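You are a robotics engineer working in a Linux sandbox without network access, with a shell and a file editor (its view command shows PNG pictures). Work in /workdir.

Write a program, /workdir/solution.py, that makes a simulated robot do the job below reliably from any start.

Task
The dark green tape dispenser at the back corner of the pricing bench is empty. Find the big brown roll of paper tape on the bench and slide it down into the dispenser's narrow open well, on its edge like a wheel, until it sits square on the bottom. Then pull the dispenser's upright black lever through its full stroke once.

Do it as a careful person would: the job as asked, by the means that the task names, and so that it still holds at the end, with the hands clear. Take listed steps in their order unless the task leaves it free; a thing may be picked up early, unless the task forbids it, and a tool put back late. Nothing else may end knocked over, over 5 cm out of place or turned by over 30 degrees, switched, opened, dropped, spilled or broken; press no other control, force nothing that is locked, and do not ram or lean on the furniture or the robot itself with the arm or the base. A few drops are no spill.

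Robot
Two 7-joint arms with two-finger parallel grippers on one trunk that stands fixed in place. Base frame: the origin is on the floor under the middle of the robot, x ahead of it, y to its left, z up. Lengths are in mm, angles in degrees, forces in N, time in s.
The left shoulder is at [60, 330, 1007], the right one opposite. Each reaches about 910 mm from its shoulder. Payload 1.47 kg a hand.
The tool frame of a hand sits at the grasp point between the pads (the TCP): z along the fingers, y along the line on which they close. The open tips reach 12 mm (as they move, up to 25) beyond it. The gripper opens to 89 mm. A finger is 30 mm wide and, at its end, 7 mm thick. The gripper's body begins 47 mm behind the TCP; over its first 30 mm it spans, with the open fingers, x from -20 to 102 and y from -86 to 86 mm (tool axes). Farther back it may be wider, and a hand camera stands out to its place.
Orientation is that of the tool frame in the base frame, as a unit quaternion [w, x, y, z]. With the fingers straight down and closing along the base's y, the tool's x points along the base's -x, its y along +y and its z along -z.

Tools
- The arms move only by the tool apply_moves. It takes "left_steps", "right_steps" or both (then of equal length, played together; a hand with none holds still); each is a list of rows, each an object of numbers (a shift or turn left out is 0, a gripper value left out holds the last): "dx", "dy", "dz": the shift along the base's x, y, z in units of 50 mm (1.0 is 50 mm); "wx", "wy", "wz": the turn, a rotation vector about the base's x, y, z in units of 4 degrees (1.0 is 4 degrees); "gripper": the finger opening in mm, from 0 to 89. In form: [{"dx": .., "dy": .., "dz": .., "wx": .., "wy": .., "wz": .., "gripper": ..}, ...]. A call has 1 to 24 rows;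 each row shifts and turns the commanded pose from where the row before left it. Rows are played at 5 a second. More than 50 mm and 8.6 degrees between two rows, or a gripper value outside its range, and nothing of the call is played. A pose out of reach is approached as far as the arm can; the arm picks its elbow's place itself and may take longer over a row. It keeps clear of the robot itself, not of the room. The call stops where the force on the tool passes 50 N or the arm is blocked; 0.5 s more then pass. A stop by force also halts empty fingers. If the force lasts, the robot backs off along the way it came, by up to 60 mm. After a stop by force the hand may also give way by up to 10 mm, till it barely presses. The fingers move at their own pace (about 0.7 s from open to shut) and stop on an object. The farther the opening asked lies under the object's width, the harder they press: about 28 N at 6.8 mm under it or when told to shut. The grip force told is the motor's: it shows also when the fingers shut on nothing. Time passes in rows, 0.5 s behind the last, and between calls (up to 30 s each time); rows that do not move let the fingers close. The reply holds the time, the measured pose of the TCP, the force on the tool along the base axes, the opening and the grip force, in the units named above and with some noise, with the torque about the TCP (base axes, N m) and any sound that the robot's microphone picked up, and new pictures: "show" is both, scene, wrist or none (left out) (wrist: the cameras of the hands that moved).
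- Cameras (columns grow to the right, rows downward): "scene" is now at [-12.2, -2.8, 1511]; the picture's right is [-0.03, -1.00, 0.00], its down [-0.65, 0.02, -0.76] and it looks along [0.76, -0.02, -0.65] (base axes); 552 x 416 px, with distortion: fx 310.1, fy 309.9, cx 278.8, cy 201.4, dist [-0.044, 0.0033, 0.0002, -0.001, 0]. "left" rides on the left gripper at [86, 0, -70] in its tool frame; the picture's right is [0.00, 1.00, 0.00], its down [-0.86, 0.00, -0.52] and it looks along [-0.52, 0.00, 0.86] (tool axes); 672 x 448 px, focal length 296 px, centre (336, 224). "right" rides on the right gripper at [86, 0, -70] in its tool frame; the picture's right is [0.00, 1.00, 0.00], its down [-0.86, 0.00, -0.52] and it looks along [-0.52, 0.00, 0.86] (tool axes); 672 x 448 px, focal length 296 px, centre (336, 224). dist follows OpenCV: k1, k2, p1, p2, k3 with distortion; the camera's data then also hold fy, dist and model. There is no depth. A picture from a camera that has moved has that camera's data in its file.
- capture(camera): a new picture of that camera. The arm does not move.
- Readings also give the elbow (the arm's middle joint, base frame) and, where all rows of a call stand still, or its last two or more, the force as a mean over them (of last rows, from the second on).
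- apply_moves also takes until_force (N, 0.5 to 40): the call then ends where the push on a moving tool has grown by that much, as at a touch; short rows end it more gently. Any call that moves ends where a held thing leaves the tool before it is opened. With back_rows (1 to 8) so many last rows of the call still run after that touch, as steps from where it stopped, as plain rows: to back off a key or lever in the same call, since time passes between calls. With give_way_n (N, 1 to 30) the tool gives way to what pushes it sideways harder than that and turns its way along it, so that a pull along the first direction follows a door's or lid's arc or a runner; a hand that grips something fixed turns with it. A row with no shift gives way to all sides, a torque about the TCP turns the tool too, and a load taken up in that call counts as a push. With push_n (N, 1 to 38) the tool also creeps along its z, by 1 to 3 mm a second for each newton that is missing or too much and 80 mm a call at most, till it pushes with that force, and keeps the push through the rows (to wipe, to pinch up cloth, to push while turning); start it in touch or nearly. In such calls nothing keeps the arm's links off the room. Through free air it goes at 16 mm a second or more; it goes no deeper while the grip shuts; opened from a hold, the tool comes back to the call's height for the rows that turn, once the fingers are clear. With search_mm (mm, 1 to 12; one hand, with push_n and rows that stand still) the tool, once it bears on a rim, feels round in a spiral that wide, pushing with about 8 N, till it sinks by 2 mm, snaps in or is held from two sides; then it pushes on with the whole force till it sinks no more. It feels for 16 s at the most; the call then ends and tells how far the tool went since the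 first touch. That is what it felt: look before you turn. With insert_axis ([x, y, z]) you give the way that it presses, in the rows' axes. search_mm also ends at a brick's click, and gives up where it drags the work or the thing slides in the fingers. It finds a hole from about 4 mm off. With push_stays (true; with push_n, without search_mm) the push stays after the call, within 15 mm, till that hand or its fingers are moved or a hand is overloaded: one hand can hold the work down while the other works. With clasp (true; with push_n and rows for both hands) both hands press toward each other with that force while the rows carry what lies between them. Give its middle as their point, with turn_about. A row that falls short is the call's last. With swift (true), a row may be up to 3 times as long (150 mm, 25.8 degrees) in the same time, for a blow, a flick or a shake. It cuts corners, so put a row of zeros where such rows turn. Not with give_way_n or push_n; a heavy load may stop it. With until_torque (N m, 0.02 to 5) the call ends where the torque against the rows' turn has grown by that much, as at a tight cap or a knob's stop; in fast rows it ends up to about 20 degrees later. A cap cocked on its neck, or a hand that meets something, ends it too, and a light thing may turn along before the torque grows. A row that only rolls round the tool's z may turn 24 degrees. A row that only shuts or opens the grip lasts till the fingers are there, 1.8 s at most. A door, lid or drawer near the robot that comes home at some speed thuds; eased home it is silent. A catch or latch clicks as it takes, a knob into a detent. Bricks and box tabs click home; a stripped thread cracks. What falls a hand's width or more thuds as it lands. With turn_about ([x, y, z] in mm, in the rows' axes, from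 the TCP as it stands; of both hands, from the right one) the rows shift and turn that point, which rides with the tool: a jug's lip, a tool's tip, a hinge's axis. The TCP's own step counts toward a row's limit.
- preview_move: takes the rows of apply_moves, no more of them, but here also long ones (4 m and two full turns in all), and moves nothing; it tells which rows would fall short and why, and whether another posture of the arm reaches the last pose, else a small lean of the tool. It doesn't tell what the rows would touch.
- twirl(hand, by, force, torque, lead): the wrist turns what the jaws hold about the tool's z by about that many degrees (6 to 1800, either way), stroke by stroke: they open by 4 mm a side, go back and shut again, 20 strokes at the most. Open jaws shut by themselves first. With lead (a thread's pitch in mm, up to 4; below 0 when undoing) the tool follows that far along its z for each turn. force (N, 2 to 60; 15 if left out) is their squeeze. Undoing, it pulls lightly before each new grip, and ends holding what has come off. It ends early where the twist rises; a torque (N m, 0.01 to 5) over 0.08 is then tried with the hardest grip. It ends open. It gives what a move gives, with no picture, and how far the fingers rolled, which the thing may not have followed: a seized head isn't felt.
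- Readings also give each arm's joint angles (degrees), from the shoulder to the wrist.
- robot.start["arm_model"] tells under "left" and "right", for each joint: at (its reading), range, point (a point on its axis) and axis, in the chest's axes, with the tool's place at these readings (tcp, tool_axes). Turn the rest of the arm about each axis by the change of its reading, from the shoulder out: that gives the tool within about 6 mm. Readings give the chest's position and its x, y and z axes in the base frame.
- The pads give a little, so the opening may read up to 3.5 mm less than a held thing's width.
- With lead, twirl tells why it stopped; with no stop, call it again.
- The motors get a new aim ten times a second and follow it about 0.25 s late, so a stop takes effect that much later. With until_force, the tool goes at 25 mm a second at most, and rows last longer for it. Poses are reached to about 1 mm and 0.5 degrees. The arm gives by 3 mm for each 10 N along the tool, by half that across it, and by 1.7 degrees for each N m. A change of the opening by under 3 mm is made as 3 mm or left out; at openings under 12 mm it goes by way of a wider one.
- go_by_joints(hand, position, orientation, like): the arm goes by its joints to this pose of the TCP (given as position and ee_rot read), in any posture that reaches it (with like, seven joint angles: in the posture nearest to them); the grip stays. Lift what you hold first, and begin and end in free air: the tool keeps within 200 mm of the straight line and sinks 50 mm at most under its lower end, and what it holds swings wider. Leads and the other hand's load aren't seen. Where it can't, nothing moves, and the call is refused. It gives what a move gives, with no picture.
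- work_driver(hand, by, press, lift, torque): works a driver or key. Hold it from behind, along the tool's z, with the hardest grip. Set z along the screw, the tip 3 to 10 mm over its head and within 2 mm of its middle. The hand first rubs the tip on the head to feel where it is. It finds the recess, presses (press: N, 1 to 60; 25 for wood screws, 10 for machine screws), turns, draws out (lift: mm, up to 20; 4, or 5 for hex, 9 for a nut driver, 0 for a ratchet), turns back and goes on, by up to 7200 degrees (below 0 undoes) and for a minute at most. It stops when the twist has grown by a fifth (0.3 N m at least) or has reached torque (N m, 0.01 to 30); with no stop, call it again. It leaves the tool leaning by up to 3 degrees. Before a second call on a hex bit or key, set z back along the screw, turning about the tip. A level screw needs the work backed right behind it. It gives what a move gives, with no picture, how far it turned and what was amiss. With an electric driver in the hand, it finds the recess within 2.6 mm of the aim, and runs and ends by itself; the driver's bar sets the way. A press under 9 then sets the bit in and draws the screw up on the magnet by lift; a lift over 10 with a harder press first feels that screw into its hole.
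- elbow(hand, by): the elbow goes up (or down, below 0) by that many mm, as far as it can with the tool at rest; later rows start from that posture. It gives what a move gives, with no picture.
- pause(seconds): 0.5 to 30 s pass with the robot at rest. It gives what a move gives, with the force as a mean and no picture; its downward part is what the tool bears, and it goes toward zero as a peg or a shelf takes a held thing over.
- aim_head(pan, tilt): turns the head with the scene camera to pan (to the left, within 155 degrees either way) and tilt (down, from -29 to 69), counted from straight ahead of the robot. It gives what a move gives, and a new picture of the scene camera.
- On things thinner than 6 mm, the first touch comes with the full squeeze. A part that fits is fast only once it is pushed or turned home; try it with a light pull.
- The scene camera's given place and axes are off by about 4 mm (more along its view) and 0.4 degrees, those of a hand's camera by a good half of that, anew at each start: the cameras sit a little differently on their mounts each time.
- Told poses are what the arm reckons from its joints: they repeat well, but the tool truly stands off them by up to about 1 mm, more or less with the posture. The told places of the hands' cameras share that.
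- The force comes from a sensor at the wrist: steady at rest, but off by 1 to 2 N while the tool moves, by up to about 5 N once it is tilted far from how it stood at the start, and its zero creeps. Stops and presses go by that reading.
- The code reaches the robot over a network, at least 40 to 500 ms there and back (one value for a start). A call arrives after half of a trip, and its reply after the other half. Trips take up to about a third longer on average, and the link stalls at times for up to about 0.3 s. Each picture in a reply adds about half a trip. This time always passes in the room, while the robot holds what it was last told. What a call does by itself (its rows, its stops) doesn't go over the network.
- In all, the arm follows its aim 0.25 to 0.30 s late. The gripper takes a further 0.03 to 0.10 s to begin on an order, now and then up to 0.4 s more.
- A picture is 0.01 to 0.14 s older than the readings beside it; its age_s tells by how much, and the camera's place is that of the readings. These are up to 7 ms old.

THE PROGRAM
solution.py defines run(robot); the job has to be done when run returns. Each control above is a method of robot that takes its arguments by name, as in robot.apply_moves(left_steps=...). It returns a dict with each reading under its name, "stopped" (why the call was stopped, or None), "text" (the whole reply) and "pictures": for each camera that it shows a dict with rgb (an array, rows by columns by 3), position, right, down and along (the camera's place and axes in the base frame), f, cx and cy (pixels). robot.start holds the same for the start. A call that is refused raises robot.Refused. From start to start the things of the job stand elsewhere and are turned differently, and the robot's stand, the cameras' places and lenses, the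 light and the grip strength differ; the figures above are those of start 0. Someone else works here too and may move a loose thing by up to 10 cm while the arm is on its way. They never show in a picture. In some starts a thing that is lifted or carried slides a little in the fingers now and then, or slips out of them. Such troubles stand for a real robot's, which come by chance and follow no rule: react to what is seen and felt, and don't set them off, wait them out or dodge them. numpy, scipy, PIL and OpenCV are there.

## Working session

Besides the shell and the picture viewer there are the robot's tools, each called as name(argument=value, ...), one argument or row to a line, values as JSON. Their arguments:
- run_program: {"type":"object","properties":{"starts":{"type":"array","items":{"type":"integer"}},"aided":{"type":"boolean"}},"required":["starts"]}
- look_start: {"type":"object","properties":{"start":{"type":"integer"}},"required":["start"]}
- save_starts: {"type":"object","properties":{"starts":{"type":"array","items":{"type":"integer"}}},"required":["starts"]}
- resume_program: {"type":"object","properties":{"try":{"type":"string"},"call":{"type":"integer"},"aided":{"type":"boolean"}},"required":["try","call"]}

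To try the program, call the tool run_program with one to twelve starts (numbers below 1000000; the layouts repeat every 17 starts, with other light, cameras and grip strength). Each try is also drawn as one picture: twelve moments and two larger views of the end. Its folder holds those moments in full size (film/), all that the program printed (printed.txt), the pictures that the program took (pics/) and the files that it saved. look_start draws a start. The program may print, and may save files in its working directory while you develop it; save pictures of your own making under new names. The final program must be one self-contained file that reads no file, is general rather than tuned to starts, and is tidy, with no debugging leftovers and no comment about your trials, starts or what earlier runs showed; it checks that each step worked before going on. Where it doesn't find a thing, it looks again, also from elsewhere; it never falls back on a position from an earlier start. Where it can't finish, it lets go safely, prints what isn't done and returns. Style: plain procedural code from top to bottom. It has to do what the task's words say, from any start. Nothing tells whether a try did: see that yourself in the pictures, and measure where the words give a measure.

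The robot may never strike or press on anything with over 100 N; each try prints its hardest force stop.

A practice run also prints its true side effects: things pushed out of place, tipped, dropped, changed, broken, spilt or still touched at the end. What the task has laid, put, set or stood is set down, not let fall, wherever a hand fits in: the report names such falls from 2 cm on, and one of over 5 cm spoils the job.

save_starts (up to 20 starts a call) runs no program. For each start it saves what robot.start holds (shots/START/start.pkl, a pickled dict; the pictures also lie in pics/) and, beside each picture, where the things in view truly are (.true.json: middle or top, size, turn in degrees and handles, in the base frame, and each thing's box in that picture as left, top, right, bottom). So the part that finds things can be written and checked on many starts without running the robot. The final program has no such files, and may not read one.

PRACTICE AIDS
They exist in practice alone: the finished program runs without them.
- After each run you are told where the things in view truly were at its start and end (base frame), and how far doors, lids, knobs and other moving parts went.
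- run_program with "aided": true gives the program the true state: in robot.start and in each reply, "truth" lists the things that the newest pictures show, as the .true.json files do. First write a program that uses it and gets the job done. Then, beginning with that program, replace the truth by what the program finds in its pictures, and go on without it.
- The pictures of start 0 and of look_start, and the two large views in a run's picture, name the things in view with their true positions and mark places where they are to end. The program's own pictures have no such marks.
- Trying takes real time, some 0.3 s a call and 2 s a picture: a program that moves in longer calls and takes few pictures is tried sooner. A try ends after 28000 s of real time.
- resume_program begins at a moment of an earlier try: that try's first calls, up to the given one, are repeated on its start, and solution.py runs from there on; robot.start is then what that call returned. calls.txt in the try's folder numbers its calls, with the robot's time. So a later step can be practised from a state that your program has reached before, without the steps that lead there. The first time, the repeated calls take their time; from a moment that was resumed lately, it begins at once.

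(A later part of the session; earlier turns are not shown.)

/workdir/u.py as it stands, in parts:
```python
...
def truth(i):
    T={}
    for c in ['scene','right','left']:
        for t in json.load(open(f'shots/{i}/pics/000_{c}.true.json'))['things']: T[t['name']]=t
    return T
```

View /workdir/z.png

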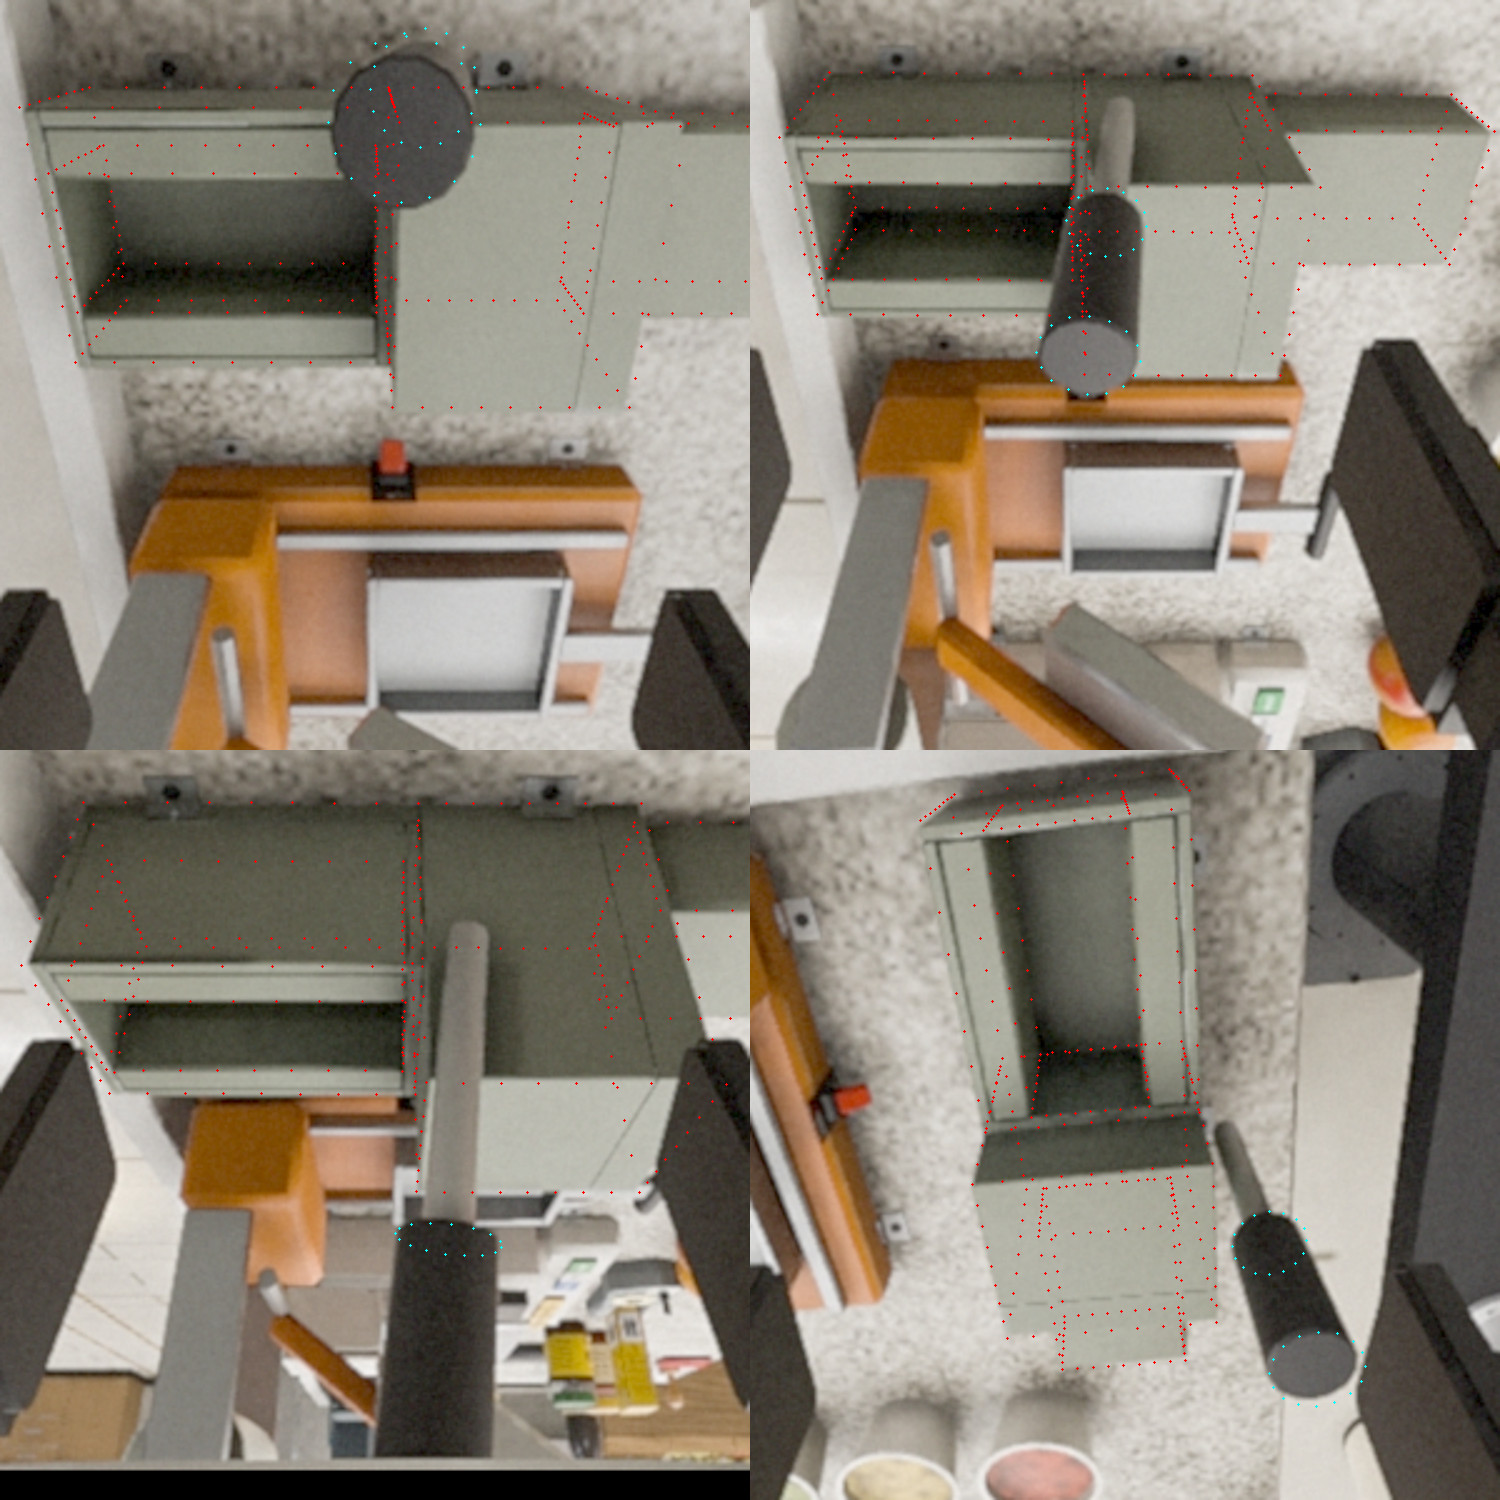

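```bash
cd /workdir; cat > p_head.py <<'E'
"""Load the paper tape roll into the dispenser's well and pull the dispenser's lever once.

A pose is (position, rotation matrix) in the base frame. The dispenser's frame has its origin on the
bench under the middle of the well: x across the well, away from the lever; y toward the dispenser's front.
A roll's frame has its origin in the roll's middle and x along its axis.
"""
import cv2
import numpy as np
from scipy.ndimage import map_coordinates
from scipy.spatial.transform import Rotation

X, Y, Z = np.eye(3)
BENCH_Z = 850.0
ROLL_R, CORE_R, ROLL_HALF = 62.0, 38.0, 25.0
GRIP_R = 46.0                                   # from the roll's middle to the grasp point
FLOOR_H, RIM_H, HOUSING_H = 12.0, 85.0, 130.0   # heights over the bench
BODY = np.array([[[-52.5, -72, 0], [52.5, 72, RIM_H]],
                 [[-52.5, 72, 0], [52.5, 168, HOUSING_H]],
                 [[-42, 168, 0], [42, 283, 50]]])
PIVOT = np.array([-67.0, 88.0, 80.0])
LEVER_REST, LEVER_STROKE, LEVER_GRIP_R = -6.8, 60.0, 145.0
LEVER_BOX = [[-80, 55, 70], [-54, 92, 250]]
NEIGHBOURS = [[[140, -110, 0], [900, 60, 290]],        # the tub sealer's post and the machines behind it
              [[195, 60, 0], [900, 250, 335]],         # the tub sealer's raised arm
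              [[135, 60, 0], [900, 270, 80]]]          # the tub sealer's base
CLUTTER = [[-120, -110, 0], [900, 735, 60]]            # room taken by loose things on the bench
SIDE = {"left": 1, "right": -1}
UPPER_ARM, FOREARM, WRIST_OFFSET, HAND_LENGTH = 297.7, 351.1, 76.0, 246.7
HAND_BALLS = np.array([[0, s * y, z, r] for s in (1, -1) for y, z, r in
                       ((46, 2, 14), (54, -25, 18), (64, -60, 25), (30, -110, 45))]
                      + [[86, 0, -68, 27], [55, 0, -125, 20], [0, 0, -175, 55], [0, 0, -250, 65]], float)


class Trouble(Exception):
    """A step that cannot be carried out."""


# ---------------------------------------------------------------- geometry

def unit(v):
    return v / max(np.linalg.norm(v), 1e-9)


def turn(vector):
    """Rotation matrix of a rotation vector in degrees."""
    return cv2.Rodrigues(np.radians(np.asarray(vector, float)))[0]


def azimuth(v):
    return np.degrees(np.arctan2(v[1], v[0]))


def angle_between(a, b):
    return np.degrees(np.arccos(np.clip(unit(a) @ unit(b), -1, 1)))


def wrap(angle):
    return (angle + 180) % 360 - 180


def to_base(pose, points):
    return pose[0] + np.asarray(points, float) @ pose[1].T


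def to_local(pose, points):
    return (np.asarray(points, float) - pose[0]) @ pose[1]


def roll_frame(axis):
    """Axes with x along the roll's axis; z is up for a roll on its edge."""
    axis = unit(axis)
    across = unit(np.cross(Z if abs(axis[2]) < 0.9 else X, axis))
    return np.column_stack([axis, across, np.cross(axis, across)])


def lever_way(angle):
    """Direction of the lever in the dispenser's frame, so many degrees into its stroke."""
    return turn(-X * (LEVER_REST + angle)) @ Z


E
cat > p_motion.py <<'E'
# ---------------------------------------------------------------- reach and clearance

def tool_axes(closing, lean=0.0):
    """Fingers down and closing along a level direction, then leant about that direction."""
    return turn(closing * lean) @ np.column_stack([np.cross(closing, -Z), closing, -Z])


def headed_axes(swing, heading):
    """Fingers down with the camera toward the heading, then swung by a rotation vector."""
    return turn(swing) @ turn(Z * heading) @ np.diag([1.0, -1.0, -1.0])


def swing_and_heading(hand, pose, spin=0.0):
    """Inverse of headed_axes; of the equal headings, the one nearest to that wrist spin."""
    fingers = pose[1][:, 2]
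    swing = unit(np.cross(-Z, fingers)) * angle_between(-Z, fingers)
    near = azimuth(pose[0] - shoulder(hand)) + spin
    return swing, near + wrap(azimuth(turn(-swing) @ pose[1][:, 0]) - near)


def shoulder(hand):
    return np.array([60.0, 330.0 * SIDE[hand], 1007.0])


def interpolate(hand, poses, step=30.0, twist=7.0, spin=0.0):
    """Closely spaced poses from the first pose on, turning the way that avoids the wrist's end stop."""
    path = []
    for a, b in zip(poses, poses[1:]):
        (swing_a, head_a), (swing_b, head_b) = swing_and_heading(hand, a, spin), swing_and_heading(hand, b)
        spin = 0.0
        turned = np.hypot(np.linalg.norm(swing_b - swing_a), head_b - head_a)
        count = int(max(np.linalg.norm(b[0] - a[0]) / step, turned / twist)) + 1
        for t in np.arange(1, count + 1) / count:
            path.append((a[0] + t * (b[0] - a[0]),
                         headed_axes(swing_a + t * (swing_b - swing_a), head_a + t * (head_b - head_a))))
    return path


def arm_balls(hand, pose):
    """Balls (x, y, z, radius) round the hand and the forearm with the elbow up; None if out of easy reach."""
    fingers = pose[1][:, 2]
    flange = pose[0] - HAND_LENGTH * fingers
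    elbow = root = shoulder(hand)
    for _ in range(3):
        outward = unit(flange - elbow - fingers * ((flange - elbow) @ fingers))
        wrist = flange - WRIST_OFFSET * outward
        span = np.linalg.norm(wrist - root)
        line = (wrist - root) / span
        foot = min((UPPER_ARM ** 2 - FOREARM ** 2 + span ** 2) / (2 * span), UPPER_ARM)
        elbow = root + foot * line + np.sqrt(max(UPPER_ARM ** 2 - foot ** 2, 0)) * unit(Z - line * line[2])
    if not (230 < span < 636 and 20 < angle_between(wrist - elbow, fingers) < 160
            and angle_between(outward, pose[1][:, 0]) < 145):
        return None
    forearm = [[*(elbow + t * (wrist - elbow)), 70] for t in np.linspace(0, 1, 7)]
    return np.vstack([np.column_stack([to_base(pose, HAND_BALLS[:, :3]), HAND_BALLS[:, 3]]), forearm])


def clearance(dispenser, balls, boxes):
    boxes = np.asarray(boxes, float)
    points = to_local(dispenser, balls[:, :3])[:, None]
    outside = np.maximum(np.maximum(boxes[:, 0] - points, points - boxes[:, 1]), 0)
    return (np.linalg.norm(outside, axis=2) - balls[:, 3:]).min()


def is_free(hand, poses, dispenser, margin=5.0, loaded=False, more=(LEVER_BOX, CLUTTER)):
    """Whether the way through these poses is in reach and clear of the things on the bench."""
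    ring = np.radians(np.arange(0, 360, 30))
    load = np.array([[ROLL_R * np.cos(a), y, GRIP_R + ROLL_R * np.sin(a)] for a in ring for y in (-25, 25)])
    boxes = [*BODY, *NEIGHBOURS, *more]
    for pose in list(poses[1:]) + interpolate(hand, poses, 40, 20):
        balls = arm_balls(hand, pose)
        if balls is None:
            return False
        if loaded:
            balls = np.vstack([balls, np.column_stack([to_base(pose, load), np.zeros(len(load))])])
        if clearance(dispenser, balls, boxes) < margin:
            return False
    return True


def shifted(pose, shift):
    return pose[0] + shift, pose[1]


def backed(pose, distance):
    return shifted(pose, -distance * pose[1][:, 2])


def grasp_at(middle, axes):
    """The tool pose that holds a roll with its middle at that point."""
    return backed((middle, axes), GRIP_R)


def rest_pose(hand):
    position = np.array([300.0, 520.0 * SIDE[hand], 1190.0])
    return position, headed_axes(np.zeros(3), azimuth(position - shoulder(hand)))


# ---------------------------------------------------------------- moving

def tool_pose(now, hand):
    w, x, y, z = now[hand + "_ee_rot"]
    return np.array(now[hand + "_position"], float), Rotation.from_quat([x, y, z, w]).as_matrix()


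def rows_to(now, hand, poses, step=30.0, twist=7.0):
    last = tool_pose(now, hand)
    rows = []
    for pose in interpolate(hand, [last, *poses], step, twist, SIDE[hand] * now[hand + "_joint angles"][6]):
        shift = (pose[0] - last[0]) / 50
        spin = Rotation.from_matrix(pose[1] @ last[1].T).as_rotvec(degrees=True) / 4
        rows.append(dict(zip(("dx", "dy", "dz", "wx", "wy", "wz"), map(float, [*shift, *spin]))))
        last = pose
    return rows


def play(robot, now, hand, rows, **options):
    """Play rows for one hand; gives the reason for a stop, or None."""
    for first in range(0, len(rows), 24):
        now.update(robot.apply_moves(**{hand + "_steps": rows[first:first + 24]}, **options))
        if now["stopped"]:
            break
    return now["stopped"]


def move(robot, now, hand, poses, step=30.0, twist=7.0, **options):
    return play(robot, now, hand, rows_to(now, hand, poses, step, twist), **options)


def set_fingers(robot, now, hand, opening):
    play(robot, now, hand, [{"gripper": float(opening)}, {"dx": 0.0}, {"dx": 0.0}])
    return now[hand + "_grip_width"]


def robot_agrees(robot, now, hand, poses):
    """Whether the robot's own preview finds every pose on the way in reach."""
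    try:
        reply = robot.preview_move(**{hand + "_steps": rows_to(now, hand, poses, 400, 60)[:24]})
    except robot.Refused:
        return True
    return "fall short" not in reply["text"]


def route(now, hand, goal, dispenser):
    """Way points that bring the empty hand to the goal, or None."""
    here = tool_pose(now, hand)
    rest = rest_pose(hand)
    high = [shifted(pose, Z * max(0, BENCH_Z + 300 - pose[0][2])) for pose in (here, goal)]
    near = (np.array([380.0, 200.0 * SIDE[hand], 1170.0]), rest[1])
    before = (0.35 * near[0] + 0.65 * high[1][0], goal[1])
    for via in ([], [high[1]], high, [before], [high[0], before], [near], [near, high[1]], [near, before],
                [high[0], near, high[1]]):
        if is_free(hand, [here, *via, goal], dispenser, margin=20):
            return [*via, goal]
    return None


def travel(robot, now, hand, goal, dispenser):
    """Bring the empty hand to the goal; tells whether it got there."""
    way = route(now, hand, goal, dispenser)
    if way is None or move(robot, now, hand, way, 35):
        return False
    return np.linalg.norm(tool_pose(now, hand)[0] - goal[0]) < 8


E
cat > p_aided.py <<'E'
import pickle
LOG=[]
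def snap(robot,now,cam,tag):
    r=robot.capture(camera=cam)
    LOG.append(dict(tag=tag,cam=cam,pic=r['pictures'][cam],truth=r['truth'],now={k:v for k,v in now.items() if k not in('pictures','arm_model')}))
    T={t['name']:t for t in r['truth']}
    t=T.get('kraft tape roll')
    print(tag,'t',now['time'],t and (t['centre'],t['yaw'],t['tilt']),T.get('tape dispenser lever',{}).get('now'))
    if cam!='scene': print('    ',now['stopped'],now[cam+'_position'],now[cam+'_force'],now[cam+'_grip_width'],now[cam+'_gripper_force'],now[cam+'_joint angles'],now[cam+'_elbow'],(lambda b: None if b is None else b[-7,:3].round())(arm_balls(cam,tool_pose(now,cam))), [l for l in now['text'].split('\n') if not l.startswith(('left_','right_','chest','head','time')) and 'joints allow' not in l])
    return T
def troll(T):
    t=T['kraft tape roll']; return np.array(t['centre']),turn(Z*t['yaw'])
def view_pose(hand, target, spin, height, dispenser):
    heading = azimuth(target - shoulder(hand))
    for lean in (0, 10, 20, 30, 40, 50):
        axes = headed_axes(-lean * (turn(Z * heading) @ Y), heading + spin)
        position = target + 25 * axes[:, 0]
        pose = (position + axes[:, 2] * (height - position[2]) / axes[2, 2], axes)
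        if is_free(hand, [pose, pose], dispenser, margin=22):
            return pose
def picks(hand,roll,dispenser,leans):
    for lean in leans:
        for flip in (1,-1):
            g=grasp_at(roll[0],tool_axes(flip*roll[1][:,0],lean))
            if is_free(hand,[g,backed(g,110),g,shifted(g,Z*80)],dispenser,margin=2): yield g
def well_ways(hand,dispenser):
    for flip in (1,-1):
        A=tool_axes(flip*dispenser[1][:,0])
        yield [grasp_at(to_base(dispenser,p),A) for p in ([5,250,208],[8,150,208],[8,55,208],[0,0,185],[0,0,160])]
def spot_ways(hand,dispenser):
    other='left' if hand=='right' else 'right'
    c=to_base(dispenser,[-50,370,62])
    for lean in (0,10,20,30,40):
      for yaw in (0,-20,20,-40,40):
        R=dispenser[1]@turn(Z*yaw)
        if plan(other,(c,R),dispenser,list(well_ways(other,dispenser)),sorted({lean,-lean})) is None: continue
        for g in picks(hand,(c,R),dispenser,[l for l in (0,10,-10,20,-20,30,-30,40,-40) if abs(l)<=lean]):
            yield [shifted(g,Z*80)]
def plan(hand,roll,dispenser,ways,leans):
    G=list(picks(hand,roll,dispenser,leans))
    if not G: return
    for w in ways:
        if not is_free(hand,[w[0],*w],dispenser,loaded=True): continue
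        for g in G:
            for h in (80,146):
                up=shifted(g,Z*h)
                if is_free(hand,[up,up,w[0]],dispenser,loaded=True): return g,[up,*w]
def run(robot):
    try: job(robot)
    finally: pickle.dump(LOG,open('log.pkl','wb'))
def job(robot):
    now=dict(robot.start)
    for h in SIDE:
        move(robot,now,h,[rest_pose(h)],35,8); snap(robot,now,h,'rest')
    now.update(robot.aim_head(pan=8,tilt=50))
    T=snap(robot,now,'scene','scene')
    L=T['tape dispenser lever'];R=turn(Z*azimuth(-np.array(L['axis'])));D=(np.array(L['pivot'])-R@PIVOT,R)
    for it in range(3):
        roll=troll(snap(robot,now,'scene','scene'))
        P=None
        for h in SIDE:
            P=plan(h,roll,D,well_ways(h,D),(0,10,-10,20,-20,30,-30));direct=True
            if P: break
        if not P:
            h='left';direct=False;P=plan(h,roll,D,spot_ways(h,D),(0,10,-10,20,-20,30,-30,40,-40,50,-50,60,-60))
        print('plan',h,direct,P and angle_between(P[0][1][:,2],-Z))
        if direct:
            for spin in (-90,0,90):
                print(travel(robot,now,h,view_pose(h,to_base(D,[0,30,85]),spin,1145,D),D)); snap(robot,now,h,'survey')
        g,way=P
        print('agree',robot_agrees(robot,now,h,[*route(now,h,backed(g,110),D),g,*way]))
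        print(travel(robot,now,h,backed(g,110),D)); r2=troll(snap(robot,now,h,'hover'))
        if np.linalg.norm(r2[0]-roll[0])>3:
            travel(robot,now,h,rest_pose(h),D);continue
        move(robot,now,h,[backed(g,45)],15);snap(robot,now,h,'pre')
        move(robot,now,h,[g],10,until_force=6);snap(robot,now,h,'at')
        set_fingers(robot,now,h,0);snap(robot,now,h,'shut')
        move(robot,now,h,way[:1],20);snap(robot,now,h,'lifted')
        move(robot,now,h,way[1:],25);snap(robot,now,h,'carried')
        if now[h+'_grip_width']<40:
            robot.pause(seconds=2);snap(robot,now,h,'lost');snap(robot,now,'scene','lost');return
        move(robot,now,h,way[-1:],25);snap(robot,now,h,'carried')
        move(robot,now,h,[shifted(way[-1],-Z*95)],10,until_force=5);snap(robot,now,h,'down')
        play(robot,now,h,[{'dx':0}]*3);snap(robot,now,h,'down')
        set_fingers(robot,now,h,70);snap(robot,now,h,'open')
        move(robot,now,h,[backed(tool_pose(now,h),90)],15);set_fingers(robot,now,h,89);snap(robot,now,h,'back')
        if direct: move(robot,now,h,[shifted(way[-3],Z*40)])
        print(travel(robot,now,h,rest_pose(h),D));snap(robot,now,h,'rest')
        if direct: break
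    snap(robot,now,'scene','scene')
    def lev(flip,lean,a):
        ax=D[1][:,0]
        return to_base(D,PIVOT+LEVER_GRIP_R*lever_way(a)),turn(-ax*(lean+a))@tool_axes(flip*ax)
    for lean,h,flip in [(l,h,f) for l in (-30,-20,-40,-10,-50,0,10) for h in ('right','left') for f in (1,-1)]:
        g=lev(flip,lean,0);pre=shifted(g,Z*75)
        if is_free(h,[pre,pre,*[lev(flip,lean,a) for a in range(0,64,9)]],D,more=[CLUTTER]) and route(now,h,pre,D): break
    print('lever',lean,h,flip)
    print(travel(robot,now,h,pre,D));snap(robot,now,h,'leverpre')
    set_fingers(robot,now,h,60)
    move(robot,now,h,[g],10,until_force=6);set_fingers(robot,now,h,0);snap(robot,now,h,'levershut')
    for a in (10,20,30,40,50,56):
        move(robot,now,h,[lev(flip,lean,a-4),lev(flip,lean,a)],10,4);snap(robot,now,h,'lever%d'%a)
    move(robot,now,h,[lev(flip,lean,a) for a in range(57,66)],10,4,until_force=10);snap(robot,now,h,'leverend')
    move(robot,now,h,[lev(flip,lean,a) for a in range(56,11,-4)],15,5);snap(robot,now,h,'leverback')
    set_fingers(robot,now,h,60)
    move(robot,now,h,[shifted(tool_pose(now,h),Z*75)],15);snap(robot,now,h,'leverfree')
    print(travel(robot,now,h,rest_pose(h),D));snap(robot,now,'scene','scene')
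E
cat p_head.py p_motion.py p_aided.py > solution.py
cat > tp.py <<'E'
from solution import *
import u,time
for i in range(17):
    T=u.truth(i);t0=time.time()
    L=T['tape dispenser lever'];R=turn(Z*azimuth(-np.array(L['axis'])));D=(np.array(L['pivot'])-R@PIVOT,R)
    roll=troll(T)
    for h in SIDE:
        P=plan(h,roll,D,well_ways(h,D),(0,10,-10,20,-20,30,-30));direct=True
        if P: break
    if not P:
        h='left';direct=False;P=plan(h,roll,D,spot_ways(h,D),(0,10,-10,20,-20,30,-30,40,-40,50,-50,60,-60))
    print(i,h,direct,P and (round(angle_between(P[0][1][:,2],-Z)),round(angle_between(P[1][-1][1][:,2],-Z)),round(azimuth(P[1][-1][1][:,1]))),round(time.time()-t0,1))
E
python3 tp.py
```

```text
0 left False None 0.3
1 left False None 0.2
2 left False None 0.1
3 left False None 0.2
4 left False None 0.3
5 left False None 0.2
6 left False None 0.2
7 left False None 0.1
8 left False None 0.2
9 left False None 0.3
10 left False None 0.2
11 left False None 0.1
12 left False None 0.2
13 left False None 0.2
14 left False None 0.1
15 left False None 0.2
16 left False None 0.0
```

```bash
cd /workdir; python3 -c "
from solution import *
import u
np.set_printoptions(precision=1,suppress=True)
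T=u.truth(1)
L=T['tape dispenser lever'];R=turn(Z*azimuth(-np.array(L['axis'])));D=(np.array(L['pivot'])-R@PIVOT,R)
roll=troll(T);print(D)
for f in (1,-1):
  g=grasp_at(roll[0],tool_axes(f*roll[1][:,0],0));print(g)
  b=arm_balls('left',g);print(b is None)
  if b is not None: print([clearance(D,b,[x]) for x in [*BODY,*NEIGHBOURS,LEVER_BOX,CLUTTER]])
for h in SIDE:
 for w in well_ways(h,D):
  for g in w:
    b=arm_balls(h,g)
    print(h,None if b is None else np.array([clearance(D,b,[x]) for x in [*BODY,*NEIGHBOURS,LEVER_BOX,CLUTTER]]),is_free(h,[g,g],D,loaded=True))
"
```

```text
(array([ 425., -138.,  850.]), array([[1., 0., 0.],
       [0., 1., 0.],
       [0., 0., 1.]]))
(array([340., 453., 958.]), array([[ 0.1,  1. ,  0. ],
       [ 1. , -0.1,  0. ],
       [ 0. ,  0. , -1. ]]))
False
[np.float64(487.23657676888683), np.float64(383.4865704647893), np.float64(293.53558722019756), np.float64(514.2931557015631), np.float64(372.34719430773276), np.float64(336.0035079995063), np.float64(407.1540619979338), np.float64(32.0)]
(array([340., 453., 958.]), array([[-0.1, -1. ,  0. ],
       [-1. ,  0.1,  0. ],
       [ 0. ,  0. , -1. ]]))
False
[np.float64(418.1661372621656), np.float64(316.46005855240105), np.float64(234.35267500921776), np.float64(477.0308705506777), np.float64(359.95143195538776), np.float64(316.3133813733891), np.float64(386.9306180173883), np.float64(32.0)]
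left [230.1 133.  188.  179.2 101.  177.4 142.7 178. ] True
left [170.3 108.  188.8  90.3  98.  176.1  46.2 178. ] True
left [153.  109.2 217.5  47.1  98.1 176.2   2.1 178. ] False
left [130.  108.4 231.5  51.  119.1 169.6  37.3 155. ] True
left [105.   89.2 211.5  51.  119.1 150.   32.1 130. ] True
left [227.2 133.  188.  146.4 101.  177.4  90.7 178. ] True
left [170.3 108.  188.8  90.3  98.  176.1  46.2 178. ] True
left [153.  109.2 217.5  47.1  98.1 176.2   2.1 178. ] False
left [130.  108.4 231.5  51.  119.1 169.6  37.3 155. ] True
left [105.   89.2 213.9  51.  119.1 150.   32.3 130. ] True
right [230.1 133.  188.  179.2 101.  177.4 142.7 178. ] True
right [170.3 108.  188.8  90.3  98.  176.1  46.2 178. ] True
right [153.  109.2 217.5  47.1  98.1 176.2   2.1 178. ] False
right [130.  108.4 231.5  51.  119.1 169.6  37.3 155. ] True
right [105.   89.2 211.5  51.  119.1 150.   32.1 130. ] True
right [227.2 133.  188.  146.4 101.  177.4  90.7 178. ] True
right [170.3 108.  188.8  90.3  98.  176.1  46.2 178. ] True
right [153.  109.2 217.5  47.1  98.1 176.2   2.1 178. ] False
right [130.  108.4 231.5  51.  119.1 169.6  37.3 155. ] True
right [105.   89.2 213.9  51.  119.1 150.   32.3 130. ] True
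```

```bash
cd /workdir; sed -i 's/(\[5,250,208\],\[8,150,208\],\[8,55,208\],\[0,0,185\],\[0,0,160\])/([14,250,208],[14,50,208],[0,0,185],[0,0,160])/' p_aided.py; cat p_head.py p_motion.py p_aided.py > solution.py; python3 tp.py
```

```text
0 right True (30, 0, 0) 0.0
1 left True (0, 0, 0) 0.0
2 left False None 0.1
3 left True (0, 0, 0) 0.0
4 left False (0, 0, 0) 0.1
5 left True (0, 0, 0) 0.0
6 left True (0, 0, 0) 0.0
7 left False None 0.1
8 left True (0, 0, 0) 0.0
9 left False (10, 0, 0) 0.1
10 left False (10, 0, 0) 0.1
11 left False None 0.1
12 left True (0, 0, 0) 0.0
13 left True (0, 0, 0) 0.0
14 left True (0, 0, 0) 0.0
15 left False None 0.2
16 left False None 0.0
```

```bash
cd /workdir; python3 - <<'E'
s=open('p_aided.py').read()
a=s.index('def well_ways');b=s.index('def spot_ways')
s=s[:a]+'''def eased(hand,middle,axes):
    side=turn(Z*azimuth(middle-shoulder(hand)))@Y
    for lean in range(0,55,5):
        pose=grasp_at(middle,turn(-lean*side)@axes)
        if arm_balls(hand,shifted(pose,Z*20)) is not None: break
    return pose
def well_ways(hand,dispenser):
    for flip in (1,-1):
        A=tool_axes(flip*dispenser[1][:,0])
        yield [eased(hand,to_base(dispenser,p),A) for p in ([14,250,208],[14,150,208],[14,50,208])]+[grasp_at(to_base(dispenser,p),A) for p in ([0,0,180],[0,0,160])]
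'''+s[b:]
open('p_aided.py','w').write(s)
E
cat p_head.py p_motion.py p_aided.py > solution.py; python3 tp.py
```

```text
0 right True (30, 0, 0) 0.1
1 left True (0, 0, 0) 0.0
2 left False (50, 30, -85) 0.2
3 left True (0, 0, 0) 0.0
4 left False (0, 0, 0) 0.1
5 left True (0, 0, 0) 0.0
6 left True (0, 0, 0) 0.0
7 left False None 0.2
8 left True (0, 0, 0) 0.0
9 left False (10, 0, 0) 0.1
10 left False (10, 0, 0) 0.1
11 left False (20, 10, -85) 0.2
12 left True (0, 0, 0) 0.0
13 left True (0, 0, 0) 0.0
14 left True (0, 0, 0) 0.0
15 left True (0, 0, 0) 0.0
16 left False None 0.0
```

```bash
cd /workdir; python3 - <<'E'
s=open('p_aided.py').read()
a=s.index('def picks');b=s.index('def eased')
s=s[:a]+'''def picks(hand,roll,dispenser,most):
    axis=roll[1][:,0]
    axis=axis*np.sign(axis@(roll[0]-shoulder(hand)))
    for lean,skew in sorted(((l,k) for l in range(-50,51,10) for k in (0,8,16,24)),key=lambda p:abs(p[0])+4*p[1]):
        if abs(lean)+4*skew>most: return
        for flip in (1,-1):
            g=grasp_at(roll[0],tool_axes(flip*axis,lean))
            out=-g[1][:,2]
            g=(g[0],turn(skew*np.cross(axis,out))@g[1])
            if is_free(hand,[g,shifted(g,out*100),g,shifted(g,Z*80)],dispenser,margin=2): yield g
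'''+s[b:]
a=s.index('def spot_ways');b=s.index('def plan')
s=s[:a]+'''def spot_ways(hand,dispenser):
    other='left' if hand=='right' else 'right'
    c=to_base(dispenser,[-50,370,62])
    W=list(well_ways(other,dispenser))
    for lean in (0,10,20,30):
      for yaw in (0,-20,20,-40,40):
        R=dispenser[1]@turn(Z*yaw)
        if plan(other,(c,R),dispenser,W,lean) is None: continue
        for g in picks(hand,(c,R),dispenser,30):
            yield [shifted(g,Z*80)]
'''+s[b:]
s=s.replace('(0,10,-10,20,-20,30,-30,40,-40,50,-50,60,-60)','200').replace('(0,10,-10,20,-20,30,-30)','30')
s=s.replace('backed(g,110)','shifted(g,100*unit(g[0]-roll[0]))').replace('backed(g,45)','shifted(g,45*unit(g[0]-roll[0]))')
open('p_aided.py','w').write(s)
s=open('tp.py').read()
s=s.replace('(0,10,-10,20,-20,30,-30,40,-40,50,-50,60,-60)','200').replace('(0,10,-10,20,-20,30,-30)','30').replace("P and (round","P and (round(90-angle_between(P[0][1][:,2],roll[1][:,0])),round")
open('tp.py','w').write(s)
E
cat p_head.py p_motion.py p_aided.py > solution.py; python3 tp.py
```

```text
0 right True (0, 30, 0, 0) 0.1
1 left True (0, 0, 0, 0) 0.0
2 left False None 0.2
3 left True (0, 0, 0, 0) 0.0
4 left False (0, 0, 0, 0) 0.2
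5 left True (0, 0, 0, 0) 0.0
6 left True (0, 0, 0, 0) 0.0
7 left False None 0.3
8 left True (0, 0, 0, 0) 0.0
9 left False (0, 10, 0, 0) 0.2
10 left False (0, 10, 0, 0) 0.1
11 left False (0, 20, 10, -85) 0.3
12 left True (0, 0, 0, 0) 0.0
13 left True (0, 0, 0, 0) 0.0
14 left True (0, 0, 0, 0) 0.0
15 left True (0, 0, 0, 0) 0.0
16 left False (24, 24, 10, -85) 0.2
```

```bash
cd /workdir; python3 - <<'E'
s=open('p_aided.py').read()
s=s.replace("[g,shifted(g,out*100),g,shifted(g,Z*80)]","[g,shifted(g,out*45),g]").replace("up=shifted(g,Z*h)","up=eased(hand,to_base(g,Z*GRIP_R)+Z*h,g[1])")
s=s.replace("shifted(g,100*unit(g[0]-roll[0]))","eased(h,roll[0]+100*unit(g[0]-roll[0]),g[1])").replace("yield [shifted(g,Z*80)]","yield [eased(hand,c+Z*80,g[1]),shifted(g,Z*15)]")
s=s.replace("if not is_free(hand,[w[0],*w],dispenser,loaded=True)","if not is_free(hand,[w[0],*w],dispenser,loaded=True,more=[LEVER_BOX])")
open('p_aided.py','w').write(s)
E
cat p_head.py p_motion.py p_aided.py > solution.py; python3 tp.py;  python3 -c "
from solution import *
import u
np.set_printoptions(precision=1,suppress=True)
T=u.truth(7)
L=T['tape dispenser lever'];R=turn(Z*azimuth(-np.array(L['axis'])));D=(np.array(L['pivot'])-R@PIVOT,R)
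for h in ['right']:
 for w in well_ways(h,D):
  for g in w:
    b=arm_balls(h,g)
    print(h,angle_between(g[1][:,2],-Z),None if b is None else np.array([clearance(D,b,[x]) for x in [*BODY,*NEIGHBOURS,LEVER_BOX,CLUTTER]]),is_free(h,[g,g],D,loaded=True))
"
```

```text
0 right True (0, 20, 0, 0) 0.0
1 left True (0, 0, 0, 0) 0.0
2 left False (0, 50, 30, 95) 0.1
3 left True (0, 0, 0, 0) 0.0
4 left False (0, 0, 0, 0) 0.1
5 left True (0, 0, 0, 0) 0.0
6 left True (0, 0, 0, 0) 0.0
7 left False None 0.2
8 left True (0, 0, 0, 0) 0.0
9 left False (0, 0, 0, 0) 0.1
10 left False (0, 0, 0, 0) 0.1
11 left False (0, 10, 10, -85) 0.2
12 left True (0, 0, 0, 0) 0.0
13 left True (0, 0, 0, 0) 0.0
14 left True (0, 0, 0, 0) 0.0
15 left True (0, 0, 0, 0) 0.0
16 left False (16, 16, 10, -85) 0.2
right 24.99999999999999 [210.1 111.7 168.4 167.7 131.4 191.3 104.1 158.4] True
right 14.999999999999996 [157.5  96.2 177.6  95.2 117.2 186.2  33.6 166.2] True
right 4.999999999999992 [149.1 106.4 217.3  51.3 101.5 178.7   5.7 174.1] True
right 0.0 [125.  104.4 227.9  51.  119.1 165.6  37.  150. ] True
right 0.0 [105.   89.2 211.5  51.  119.1 150.   32.1 130. ] True
right 24.99999999999999 [187.6 111.7 168.4 151.3 131.4 191.3  42.  158.4] True
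right 14.999999999999996 [157.5  96.2 177.6  95.2 117.2 186.2  33.6 166.2] True
right 4.999999999999992 [149.1 106.4 217.3  51.3 101.5 178.7   5.7 174.1] True
right 0.0 [125.  104.4 227.9  51.  119.1 165.6  37.  150. ] True
right 0.0 [105.   89.2 213.9  51.  119.1 150.   32.3 130. ] True
```

```bash
cd /workdir; python3 - <<'E'
s=open('p_motion.py').read()
s=s.replace("def arm_balls(hand, pose):","def arm_balls(hand, pose, opening=89.0):")
s=s.replace("""    return np.vstack([np.column_stack([to_base(pose, HAND_BALLS[:, :3]), HAND_BALLS[:, 3]]), forearm])""",
"""    jaw = FINGER_BALLS + [0, opening / 2, 0, 0]
    balls = np.vstack([jaw, jaw * [1, -1, 1, 1], HAND_BALLS])
    return np.vstack([np.column_stack([to_base(pose, balls[:, :3]), balls[:, 3]]), forearm])""")
s=s.replace("balls = arm_balls(hand, pose)\n","balls = arm_balls(hand, pose, 2 * ROLL_HALF if loaded else 89.0)\n")
open('p_motion.py','w').write(s)
s=open('p_head.py').read()
a=s.index('HAND_BALLS');b=s.index('class Trouble')
s=s[:a]+'''FINGER_BALLS = np.array([[0, 2, 2, 14], [0, 10, -25, 18], [0, 20, -60, 25]], float)     # from the pad's face
HAND_BALLS = np.array([[0, 30, -110, 45], [0, -30, -110, 45], [86, 0, -68, 27], [55, 0, -125, 20],
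                       [0, 0, -175, 55], [0, 0, -250, 65]], float)


'''+s[b:]
open('p_head.py','w').write(s)
E
cat p_head.py p_motion.py p_aided.py > solution.py; python3 tp.py | grep '^7'
```

```text
7 left False (0, 0, 0, -20) 0.1
```

run_program(
  starts=[1],
  aided=true,
)

```text
start 1: the program ran to its end; ended at 114 s after 72 calls; force stops 0; side effects: none; picture: runs/004_start1/film.png
truly, at the start (base frame, mm): kraft tape roll middle [340.0, 453.0, 912.0], turned -7.0 degrees; tape dispenser roll well top [425.0, -138.0, 862.0], turned 180.0 degrees; tape dispenser lever middle [358.0, -63.0, 1040.0], turned to -0.0 degrees (shut 0.0, open 60.0); tub sealer press lever middle [680.0, -23.0, 1068.0], turned to -0.0 degrees (shut 0.0, open 35.0); tub sealer power switch middle [567.0, -60.0, 871.0], turned to -25.0 degrees (shut -25.0, open 25.0); cabbage pickle tub middle [498.0, 260.0, 880.0], turned 180.0 degrees
truly, at the end (base frame, mm): kraft tape roll middle [425.0, -136.0, 923.0], turned 0.0 degrees; tape dispenser lever middle [358.0, -63.0, 1040.0], turned to -0.0 degrees (shut 0.0, open 60.0); thermometer read key middle [440.0, 495.0, 881.0], slid to -0.0 (shut 0.0, open 3.0); infrared thermometer middle [440.0, 477.0, 864.0], turned 180.0 degrees
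truly, parts that move: tape dispenser lever turns from 0 (shut) to 60 (open) degrees: -0 at the start, -0 to 60 on the way, -0 at the end; tub sealer press lever turns from 0 (shut) to 35 (open) degrees: -0 at the start, -0 to -0 on the way, -0 at the end; tub sealer power switch turns from -25 (shut) to 25 (open) degrees: -25 at the start, -25 to -25 on the way, -25 at the end; thermometer read key slides from 0 (shut) to 3 (open) mm: -0 at the start, -0 to -0 on the way, -0 at the end; tub sealer carriage slides from 0 (shut) to 120 (open) mm: 0 at the start, 0 to 0 on the way, 0 at the end
 103.0, -30.6, 114.9, 38.8] [-60.0, 482.0, 1233.0] [ -10.  274. 1291.] []
scene t 72.8 ([425.0, -136.0, 923.0], 0.0, 83) -0.0
lever -30 right 1
True
leverpre t 78.2 ([425.0, -136.0, 923.0], 0.0, 83) -0.0
     None [358.7, -66.3, 1148.7] [-0.2, 0.2, 0.0] 88.8 0.0 [32.5, -28.1, -4.1, 121.5, 25.3, 72.8, -66.1] [-14.9, -382.1, 1289.9] [ -22. -369. 1290.] []
levershut t 85.8 ([425.0, -136.0, 923.0], 0.0, 83) -0.0
     None [357.7, -66.9, 1074.4] [0.8, 0.8, -0.1] 24.8 23.6 [32.8, -29.2, -3.8, 134.0, 27.5, 62.2, -71.0] [-20.1, -385.0, 1288.0] [ -26. -373. 1289.] []
lever10 t 87.6 ([425.0, -136.0, 923.0], 0.0, 83) 7.4
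     None [358.1, -46.9, 1075.2] [-3.8, -10.1, 1.5] 24.8 24.0 [32.0, -22.8, 2.8, 125.7, 18.6, 67.0, -60.8] [3.1, -362.0, 1297.0] [   6. -367. 1297.] []
lever20 t 89.8 ([425.0, -136.0, 923.0], 0.0, 83) 19.7
     None [358.1, -16.7, 1071.6] [-4.4, -11.1, 3.7] 24.8 23.8 [32.4, -14.7, 9.0, 116.7, 10.3, 71.8, -51.4] [35.0, -336.0, 1304.1] [  43. -345. 1304.] []
lever30 t 91.7 ([425.0, -136.0, 923.0], 0.0, 83) 29.0
     None [358.1, 6.3, 1064.1] [-5.0, -12.6, 5.8] 24.8 23.9 [33.6, -5.8, 14.0, 107.1, 1.4, 78.8, -42.6] [71.0, -308.1, 1303.9] [  76. -312. 1304.] []
lever40 t 93.6 ([425.0, -136.0, 923.0], 0.0, 83) 38.9
     None [358.0, 28.1, 1052.5] [-4.5, -14.3, 7.8] 24.8 23.6 [36.5, 4.2, 17.6, 97.1, -7.0, 86.9, -34.9] [107.8, -275.2, 1295.8] [ 103. -272. 1296.] []
lever50 t 95.5 ([425.0, -136.0, 923.0], 0.0, 83) 49.1
     None [357.8, 48.9, 1036.2] [-4.7, -17.2, 9.6] 24.8 23.7 [41.6, 16.4, 19.2, 84.4, -15.1, 98.0, -28.9] [146.0, -230.1, 1274.0] [ 129. -221. 1275.] []
lever56 t 97.1 ([425.0, -136.0, 923.0], 0.0, 83) 55.0
     None [358.0, 59.8, 1025.2] [-4.6, -17.2, 10.8] 24.8 23.9 [45.3, 23.5, 19.1, 77.0, -19.1, 104.4, -26.6] [161.9, -202.0, 1256.1] [ 140. -192. 1258.] []
leverend t 100.0 ([425.0, -136.0, 923.0], 0.0, 83) 60.0
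     None [358.1, 73.7, 1009.0] [-4.9, -17.4, 14.2] 24.8 23.6 [50.9, 34.2, 17.7, 64.9, -24.0, 113.9, -24.7] [177.0, -160.2, 1221.2] [ 153. -150. 1225.] ['heard: thud']
leverback t 103.7 ([425.0, -136.0, 923.0], 0.0, 83) 8.8
     None [357.9, -32.3, 1076.0] [-6.0, -7.2, 12.3] 24.8 24.0 [30.5, -21.2, 6.0, 124.1, 18.7, 66.6, -60.2] [8.0, -353.8, 1298.9] [  15. -364. 1299.] []
leverfree t 108.9 ([425.0, -136.0, 923.0], 0.0, 83) -0.0
     None [357.7, -30.8, 1143.1] [0.1, -0.3, -0.2] 60.1 0.1 [30.2, -19.9, 5.5, 112.2, 17.5, 77.1, -57.4] [14.0, -351.1, 1299.8] [  20. -360. 1301.] []
True
scene t 113.8 ([425.0, -136.0, 923.0], 0.0, 83) -0.0
```

```bash
cd /workdir; head -52 runs/004_start1/printed.txt | cut -c1-230; cat > mont.py <<'E'
import sys,pickle
from PIL import Image,ImageDraw
L=pickle.load(open(f'runs/{sys.argv[1]}/log.pkl','rb'))
S=[l for l in L if l['tag'] in sys.argv[2].split(',')][:12]
w,h=504,336
im=Image.new('RGB',(w*3,h*((len(S)+2)//3)))
for j,l in enumerate(S):
    a=Image.fromarray(l['pic']['rgb']).resize((w,h));ImageDraw.Draw(a).text((3,3),l['tag'],fill=(255,0,0));im.paste(a,(w*(j%3),h*(j//3)))
im.save('z.png')
E
python3 mont.py 004_start1 survey,hover,pre,shut,carried,down,back,leverpre
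```

```text
rest t 7.1 ([340.0, 453.0, 912.0], -7.0, 80) -0.0
     None [300.2, 520.1, 1191.1] [-0.1, -0.4, 0.3] 88.8 0.1 [-3.3, -30.7, -21.7, 105.1, -10.9, 103.7, 13.7] [-48.1, 342.9, 1283.8] [  -9.  275. 1291.] []
rest t 14.7 ([340.0, 453.0, 912.0], -7.0, 80) -0.0
     None [299.8, -520.9, 1190.6] [-0.1, -0.1, -0.1] 88.8 0.1 [-13.5, -29.1, -15.8, 105.4, -7.6, 102.7, 8.8] [-39.0, -321.1, 1288.0] [  -9. -275. 1291.] []
scene t 16.3 ([340.0, 453.0, 912.0], -7.0, 80) -0.0
scene t 16.3 ([340.0, 453.0, 912.0], -7.0, 80) -0.0
plan left True 0.0
True
survey t 23.9 ([340.0, 453.0, 912.0], -7.0, 80) -0.0
     None [406.2, -124.9, 1144.3] [0.2, -0.3, 0.4] 88.8 0.1 [44.9, 26.2, 13.1, 52.9, -5.7, 101.4, -84.5] [176.0, 198.0, 1246.9] [ 166.  191. 1248.] []
True
survey t 27.6 ([340.0, 453.0, 912.0], -7.0, 80) -0.0
     None [418.4, -98.2, 1145.2] [0.1, -0.7, -0.2] 88.8 0.1 [46.4, 9.6, 4.2, 78.6, -0.9, 81.8, 0.7] [127.0, 253.9, 1286.9] [ 125.  253. 1287.] []
True
survey t 31.2 ([340.0, 453.0, 912.0], -7.0, 80) -0.0
     None [444.3, -92.3, 1145.6] [-0.4, -0.2, 0.0] 88.8 0.0 [53.4, 26.3, -9.7, 52.1, 4.4, 102.0, 85.1] [171.9, 194.1, 1246.9] [ 178.  200. 1247.] []
agree True
True
hover t 35.9 ([340.0, 453.0, 912.0], -7.0, 80) -0.0
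     None [340.0, 453.7, 1057.4] [0.1, -0.3, 0.1] 88.8 0.1 [27.1, -44.6, -34.9, 131.3, -23.3, 87.7, 84.5] [-82.1, 437.1, 1246.0] [ -50.  281. 1279.] []
pre t 37.8 ([340.0, 453.0, 912.0], -7.0, 80) -0.0
     None [340.5, 452.6, 1002.6] [0.0, -0.4, 0.2] 88.8 0.1 [26.0, -45.0, -37.6, 140.1, -26.2, 79.5, 85.8] [-86.2, 437.0, 1244.2] [ -50.  282. 1280.] []
at t 40.7 ([340.0, 453.0, 912.0], -7.0, 80) -0.0
     None [340.1, 453.6, 958.5] [0.1, -0.3, 0.2] 88.8 0.0 [25.6, -44.2, -41.2, 146.1, -29.0, 72.5, 85.8] [-84.0, 436.9, 1244.8] [ -43.  285. 1283.] []
shut t 42.8 ([340.0, 452.0, 912.0], -7.0, 80) -0.0
     None [340.3, 453.1, 958.8] [-0.6, -0.4, -0.1] 50.2 23.6 [25.5, -44.3, -41.1, 146.2, -29.0, 72.4, 85.9] [-84.2, 437.1, 1244.0] [ -43.  285. 1283.] []
lifted t 44.9 ([339.0, 451.0, 991.0], -7.0, 80) -0.0
     None [339.1, 452.6, 1038.0] [-0.5, -0.3, -3.0] 49.5 23.9 [26.5, -44.9, -35.6, 134.6, -24.1, 85.1, 84.7] [-85.2, 436.0, 1244.9] [ -51.  281. 1279.] []
carried t 52.7 ([426.0, -139.0, 1008.0], 0.0, 80) -0.0
     None [425.8, -137.7, 1054.9] [-0.3, -0.4, -3.0] 49.5 23.6 [54.3, 24.8, -3.2, 69.6, 1.0, 85.6, 141.3] [162.2, 192.8, 1251.2] [ 165.  196. 1251.] []
carried t 54.0 ([425.0, -139.0, 1010.0], 0.0, 80) -0.0
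     None [425.4, -137.7, 1056.3] [-0.1, -0.4, -2.8] 49.5 23.9 [54.1, 25.1, -3.1, 69.0, 1.5, 86.3, 141.2] [163.0, 193.0, 1250.1] [ 166.  195. 1250.] []
down t 59.0 ([425.0, -139.0, 924.0], 0.0, 80) -0.0
     stopped in row 10 (left hand): the force on the tool changed by as much as was asked; the commanded pose now lies on the row's line, as far along as the tool got [425.3, -137.8, 970.4] [0.0, -0.8, -2.1] 49.5 23.9 [54.3, 23.9,
down t 60.6 ([425.0, -139.0, 924.0], 0.0, 80) -0.0
     None [425.4, -137.8, 970.4] [0.0, -0.3, -2.6] 49.5 24.3 [54.3, 24.0, -2.9, 84.8, 1.2, 71.0, 141.3] [160.1, 196.1, 1253.1] [ 163.  198. 1253.] []
open t 62.5 ([425.0, -136.0, 923.0], 0.0, 83) -0.0
     None [425.4, -137.8, 970.3] [-0.2, -0.5, 0.0] 70.3 0.0 [54.3, 24.0, -2.9, 84.7, 1.2, 71.0, 141.3] [160.1, 196.1, 1253.1] [ 163.  198. 1253.] []
back t 66.6 ([425.0, -136.0, 923.0], 0.0, 83) -0.0
     None [425.2, -137.9, 1060.9] [0.0, -0.4, 0.4] 88.4 0.0 [54.0, 24.5, -2.8, 69.1, 1.2, 86.0, 141.4] [162.0, 195.0, 1252.2] [ 165.  196. 1251.] []
True
rest t 72.8 ([425.0, -136.0, 923.0], 0.0, 83) -0.0
     None [298.4, 520.4, 1190.7] [-0.2, -0.4, 0.1] 88.4 0.0 [41.9, -48.2, -38.4, 103.0, -30.6, 114.9, 38.8] [-60.0, 482.0, 1233.0] [ -10.  274. 1291.] []
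scene t 72.8 ([425.0, -136.0, 923.0], 0.0, 83) -0.0
lever -30 right 1
True
leverpre t 78.2 ([425.0, -136.0, 923.0], 0.0, 83) -0.0
     None [358.7, -66.3, 1148.7] [-0.2, 0.2, 0.0] 88.8 0.0 [32.5, -28.1, -4.1, 121.5, 25.3, 72.8, -66.1] [-14.9, -382.1, 1289.9] [ -22. -369. 1290.] []
levershut t 85.8 ([425.0, -136.0, 923.0], 0.0, 83) -0.0
     None [357.7, -66.9, 1074.4] [0.8, 0.8, -0.1] 24.8 23.6 [32.8, -29.2, -3.8, 134.0, 27.5, 62.2, -71.0] [-20.1, -385.0, 1288.0] [ -26. -373. 1289.] []
lever10 t 87.6 ([425.0, -136.0, 923.0], 0.0, 83) 7.4
     None [358.1, -46.9, 1075.2] [-3.8, -10.1, 1.5] 24.8 24.0 [32.0, -22.8, 2.8, 125.7, 18.6, 67.0, -60.8] [3.1, -362.0, 1297.0] [   6. -367. 1297.] []
```

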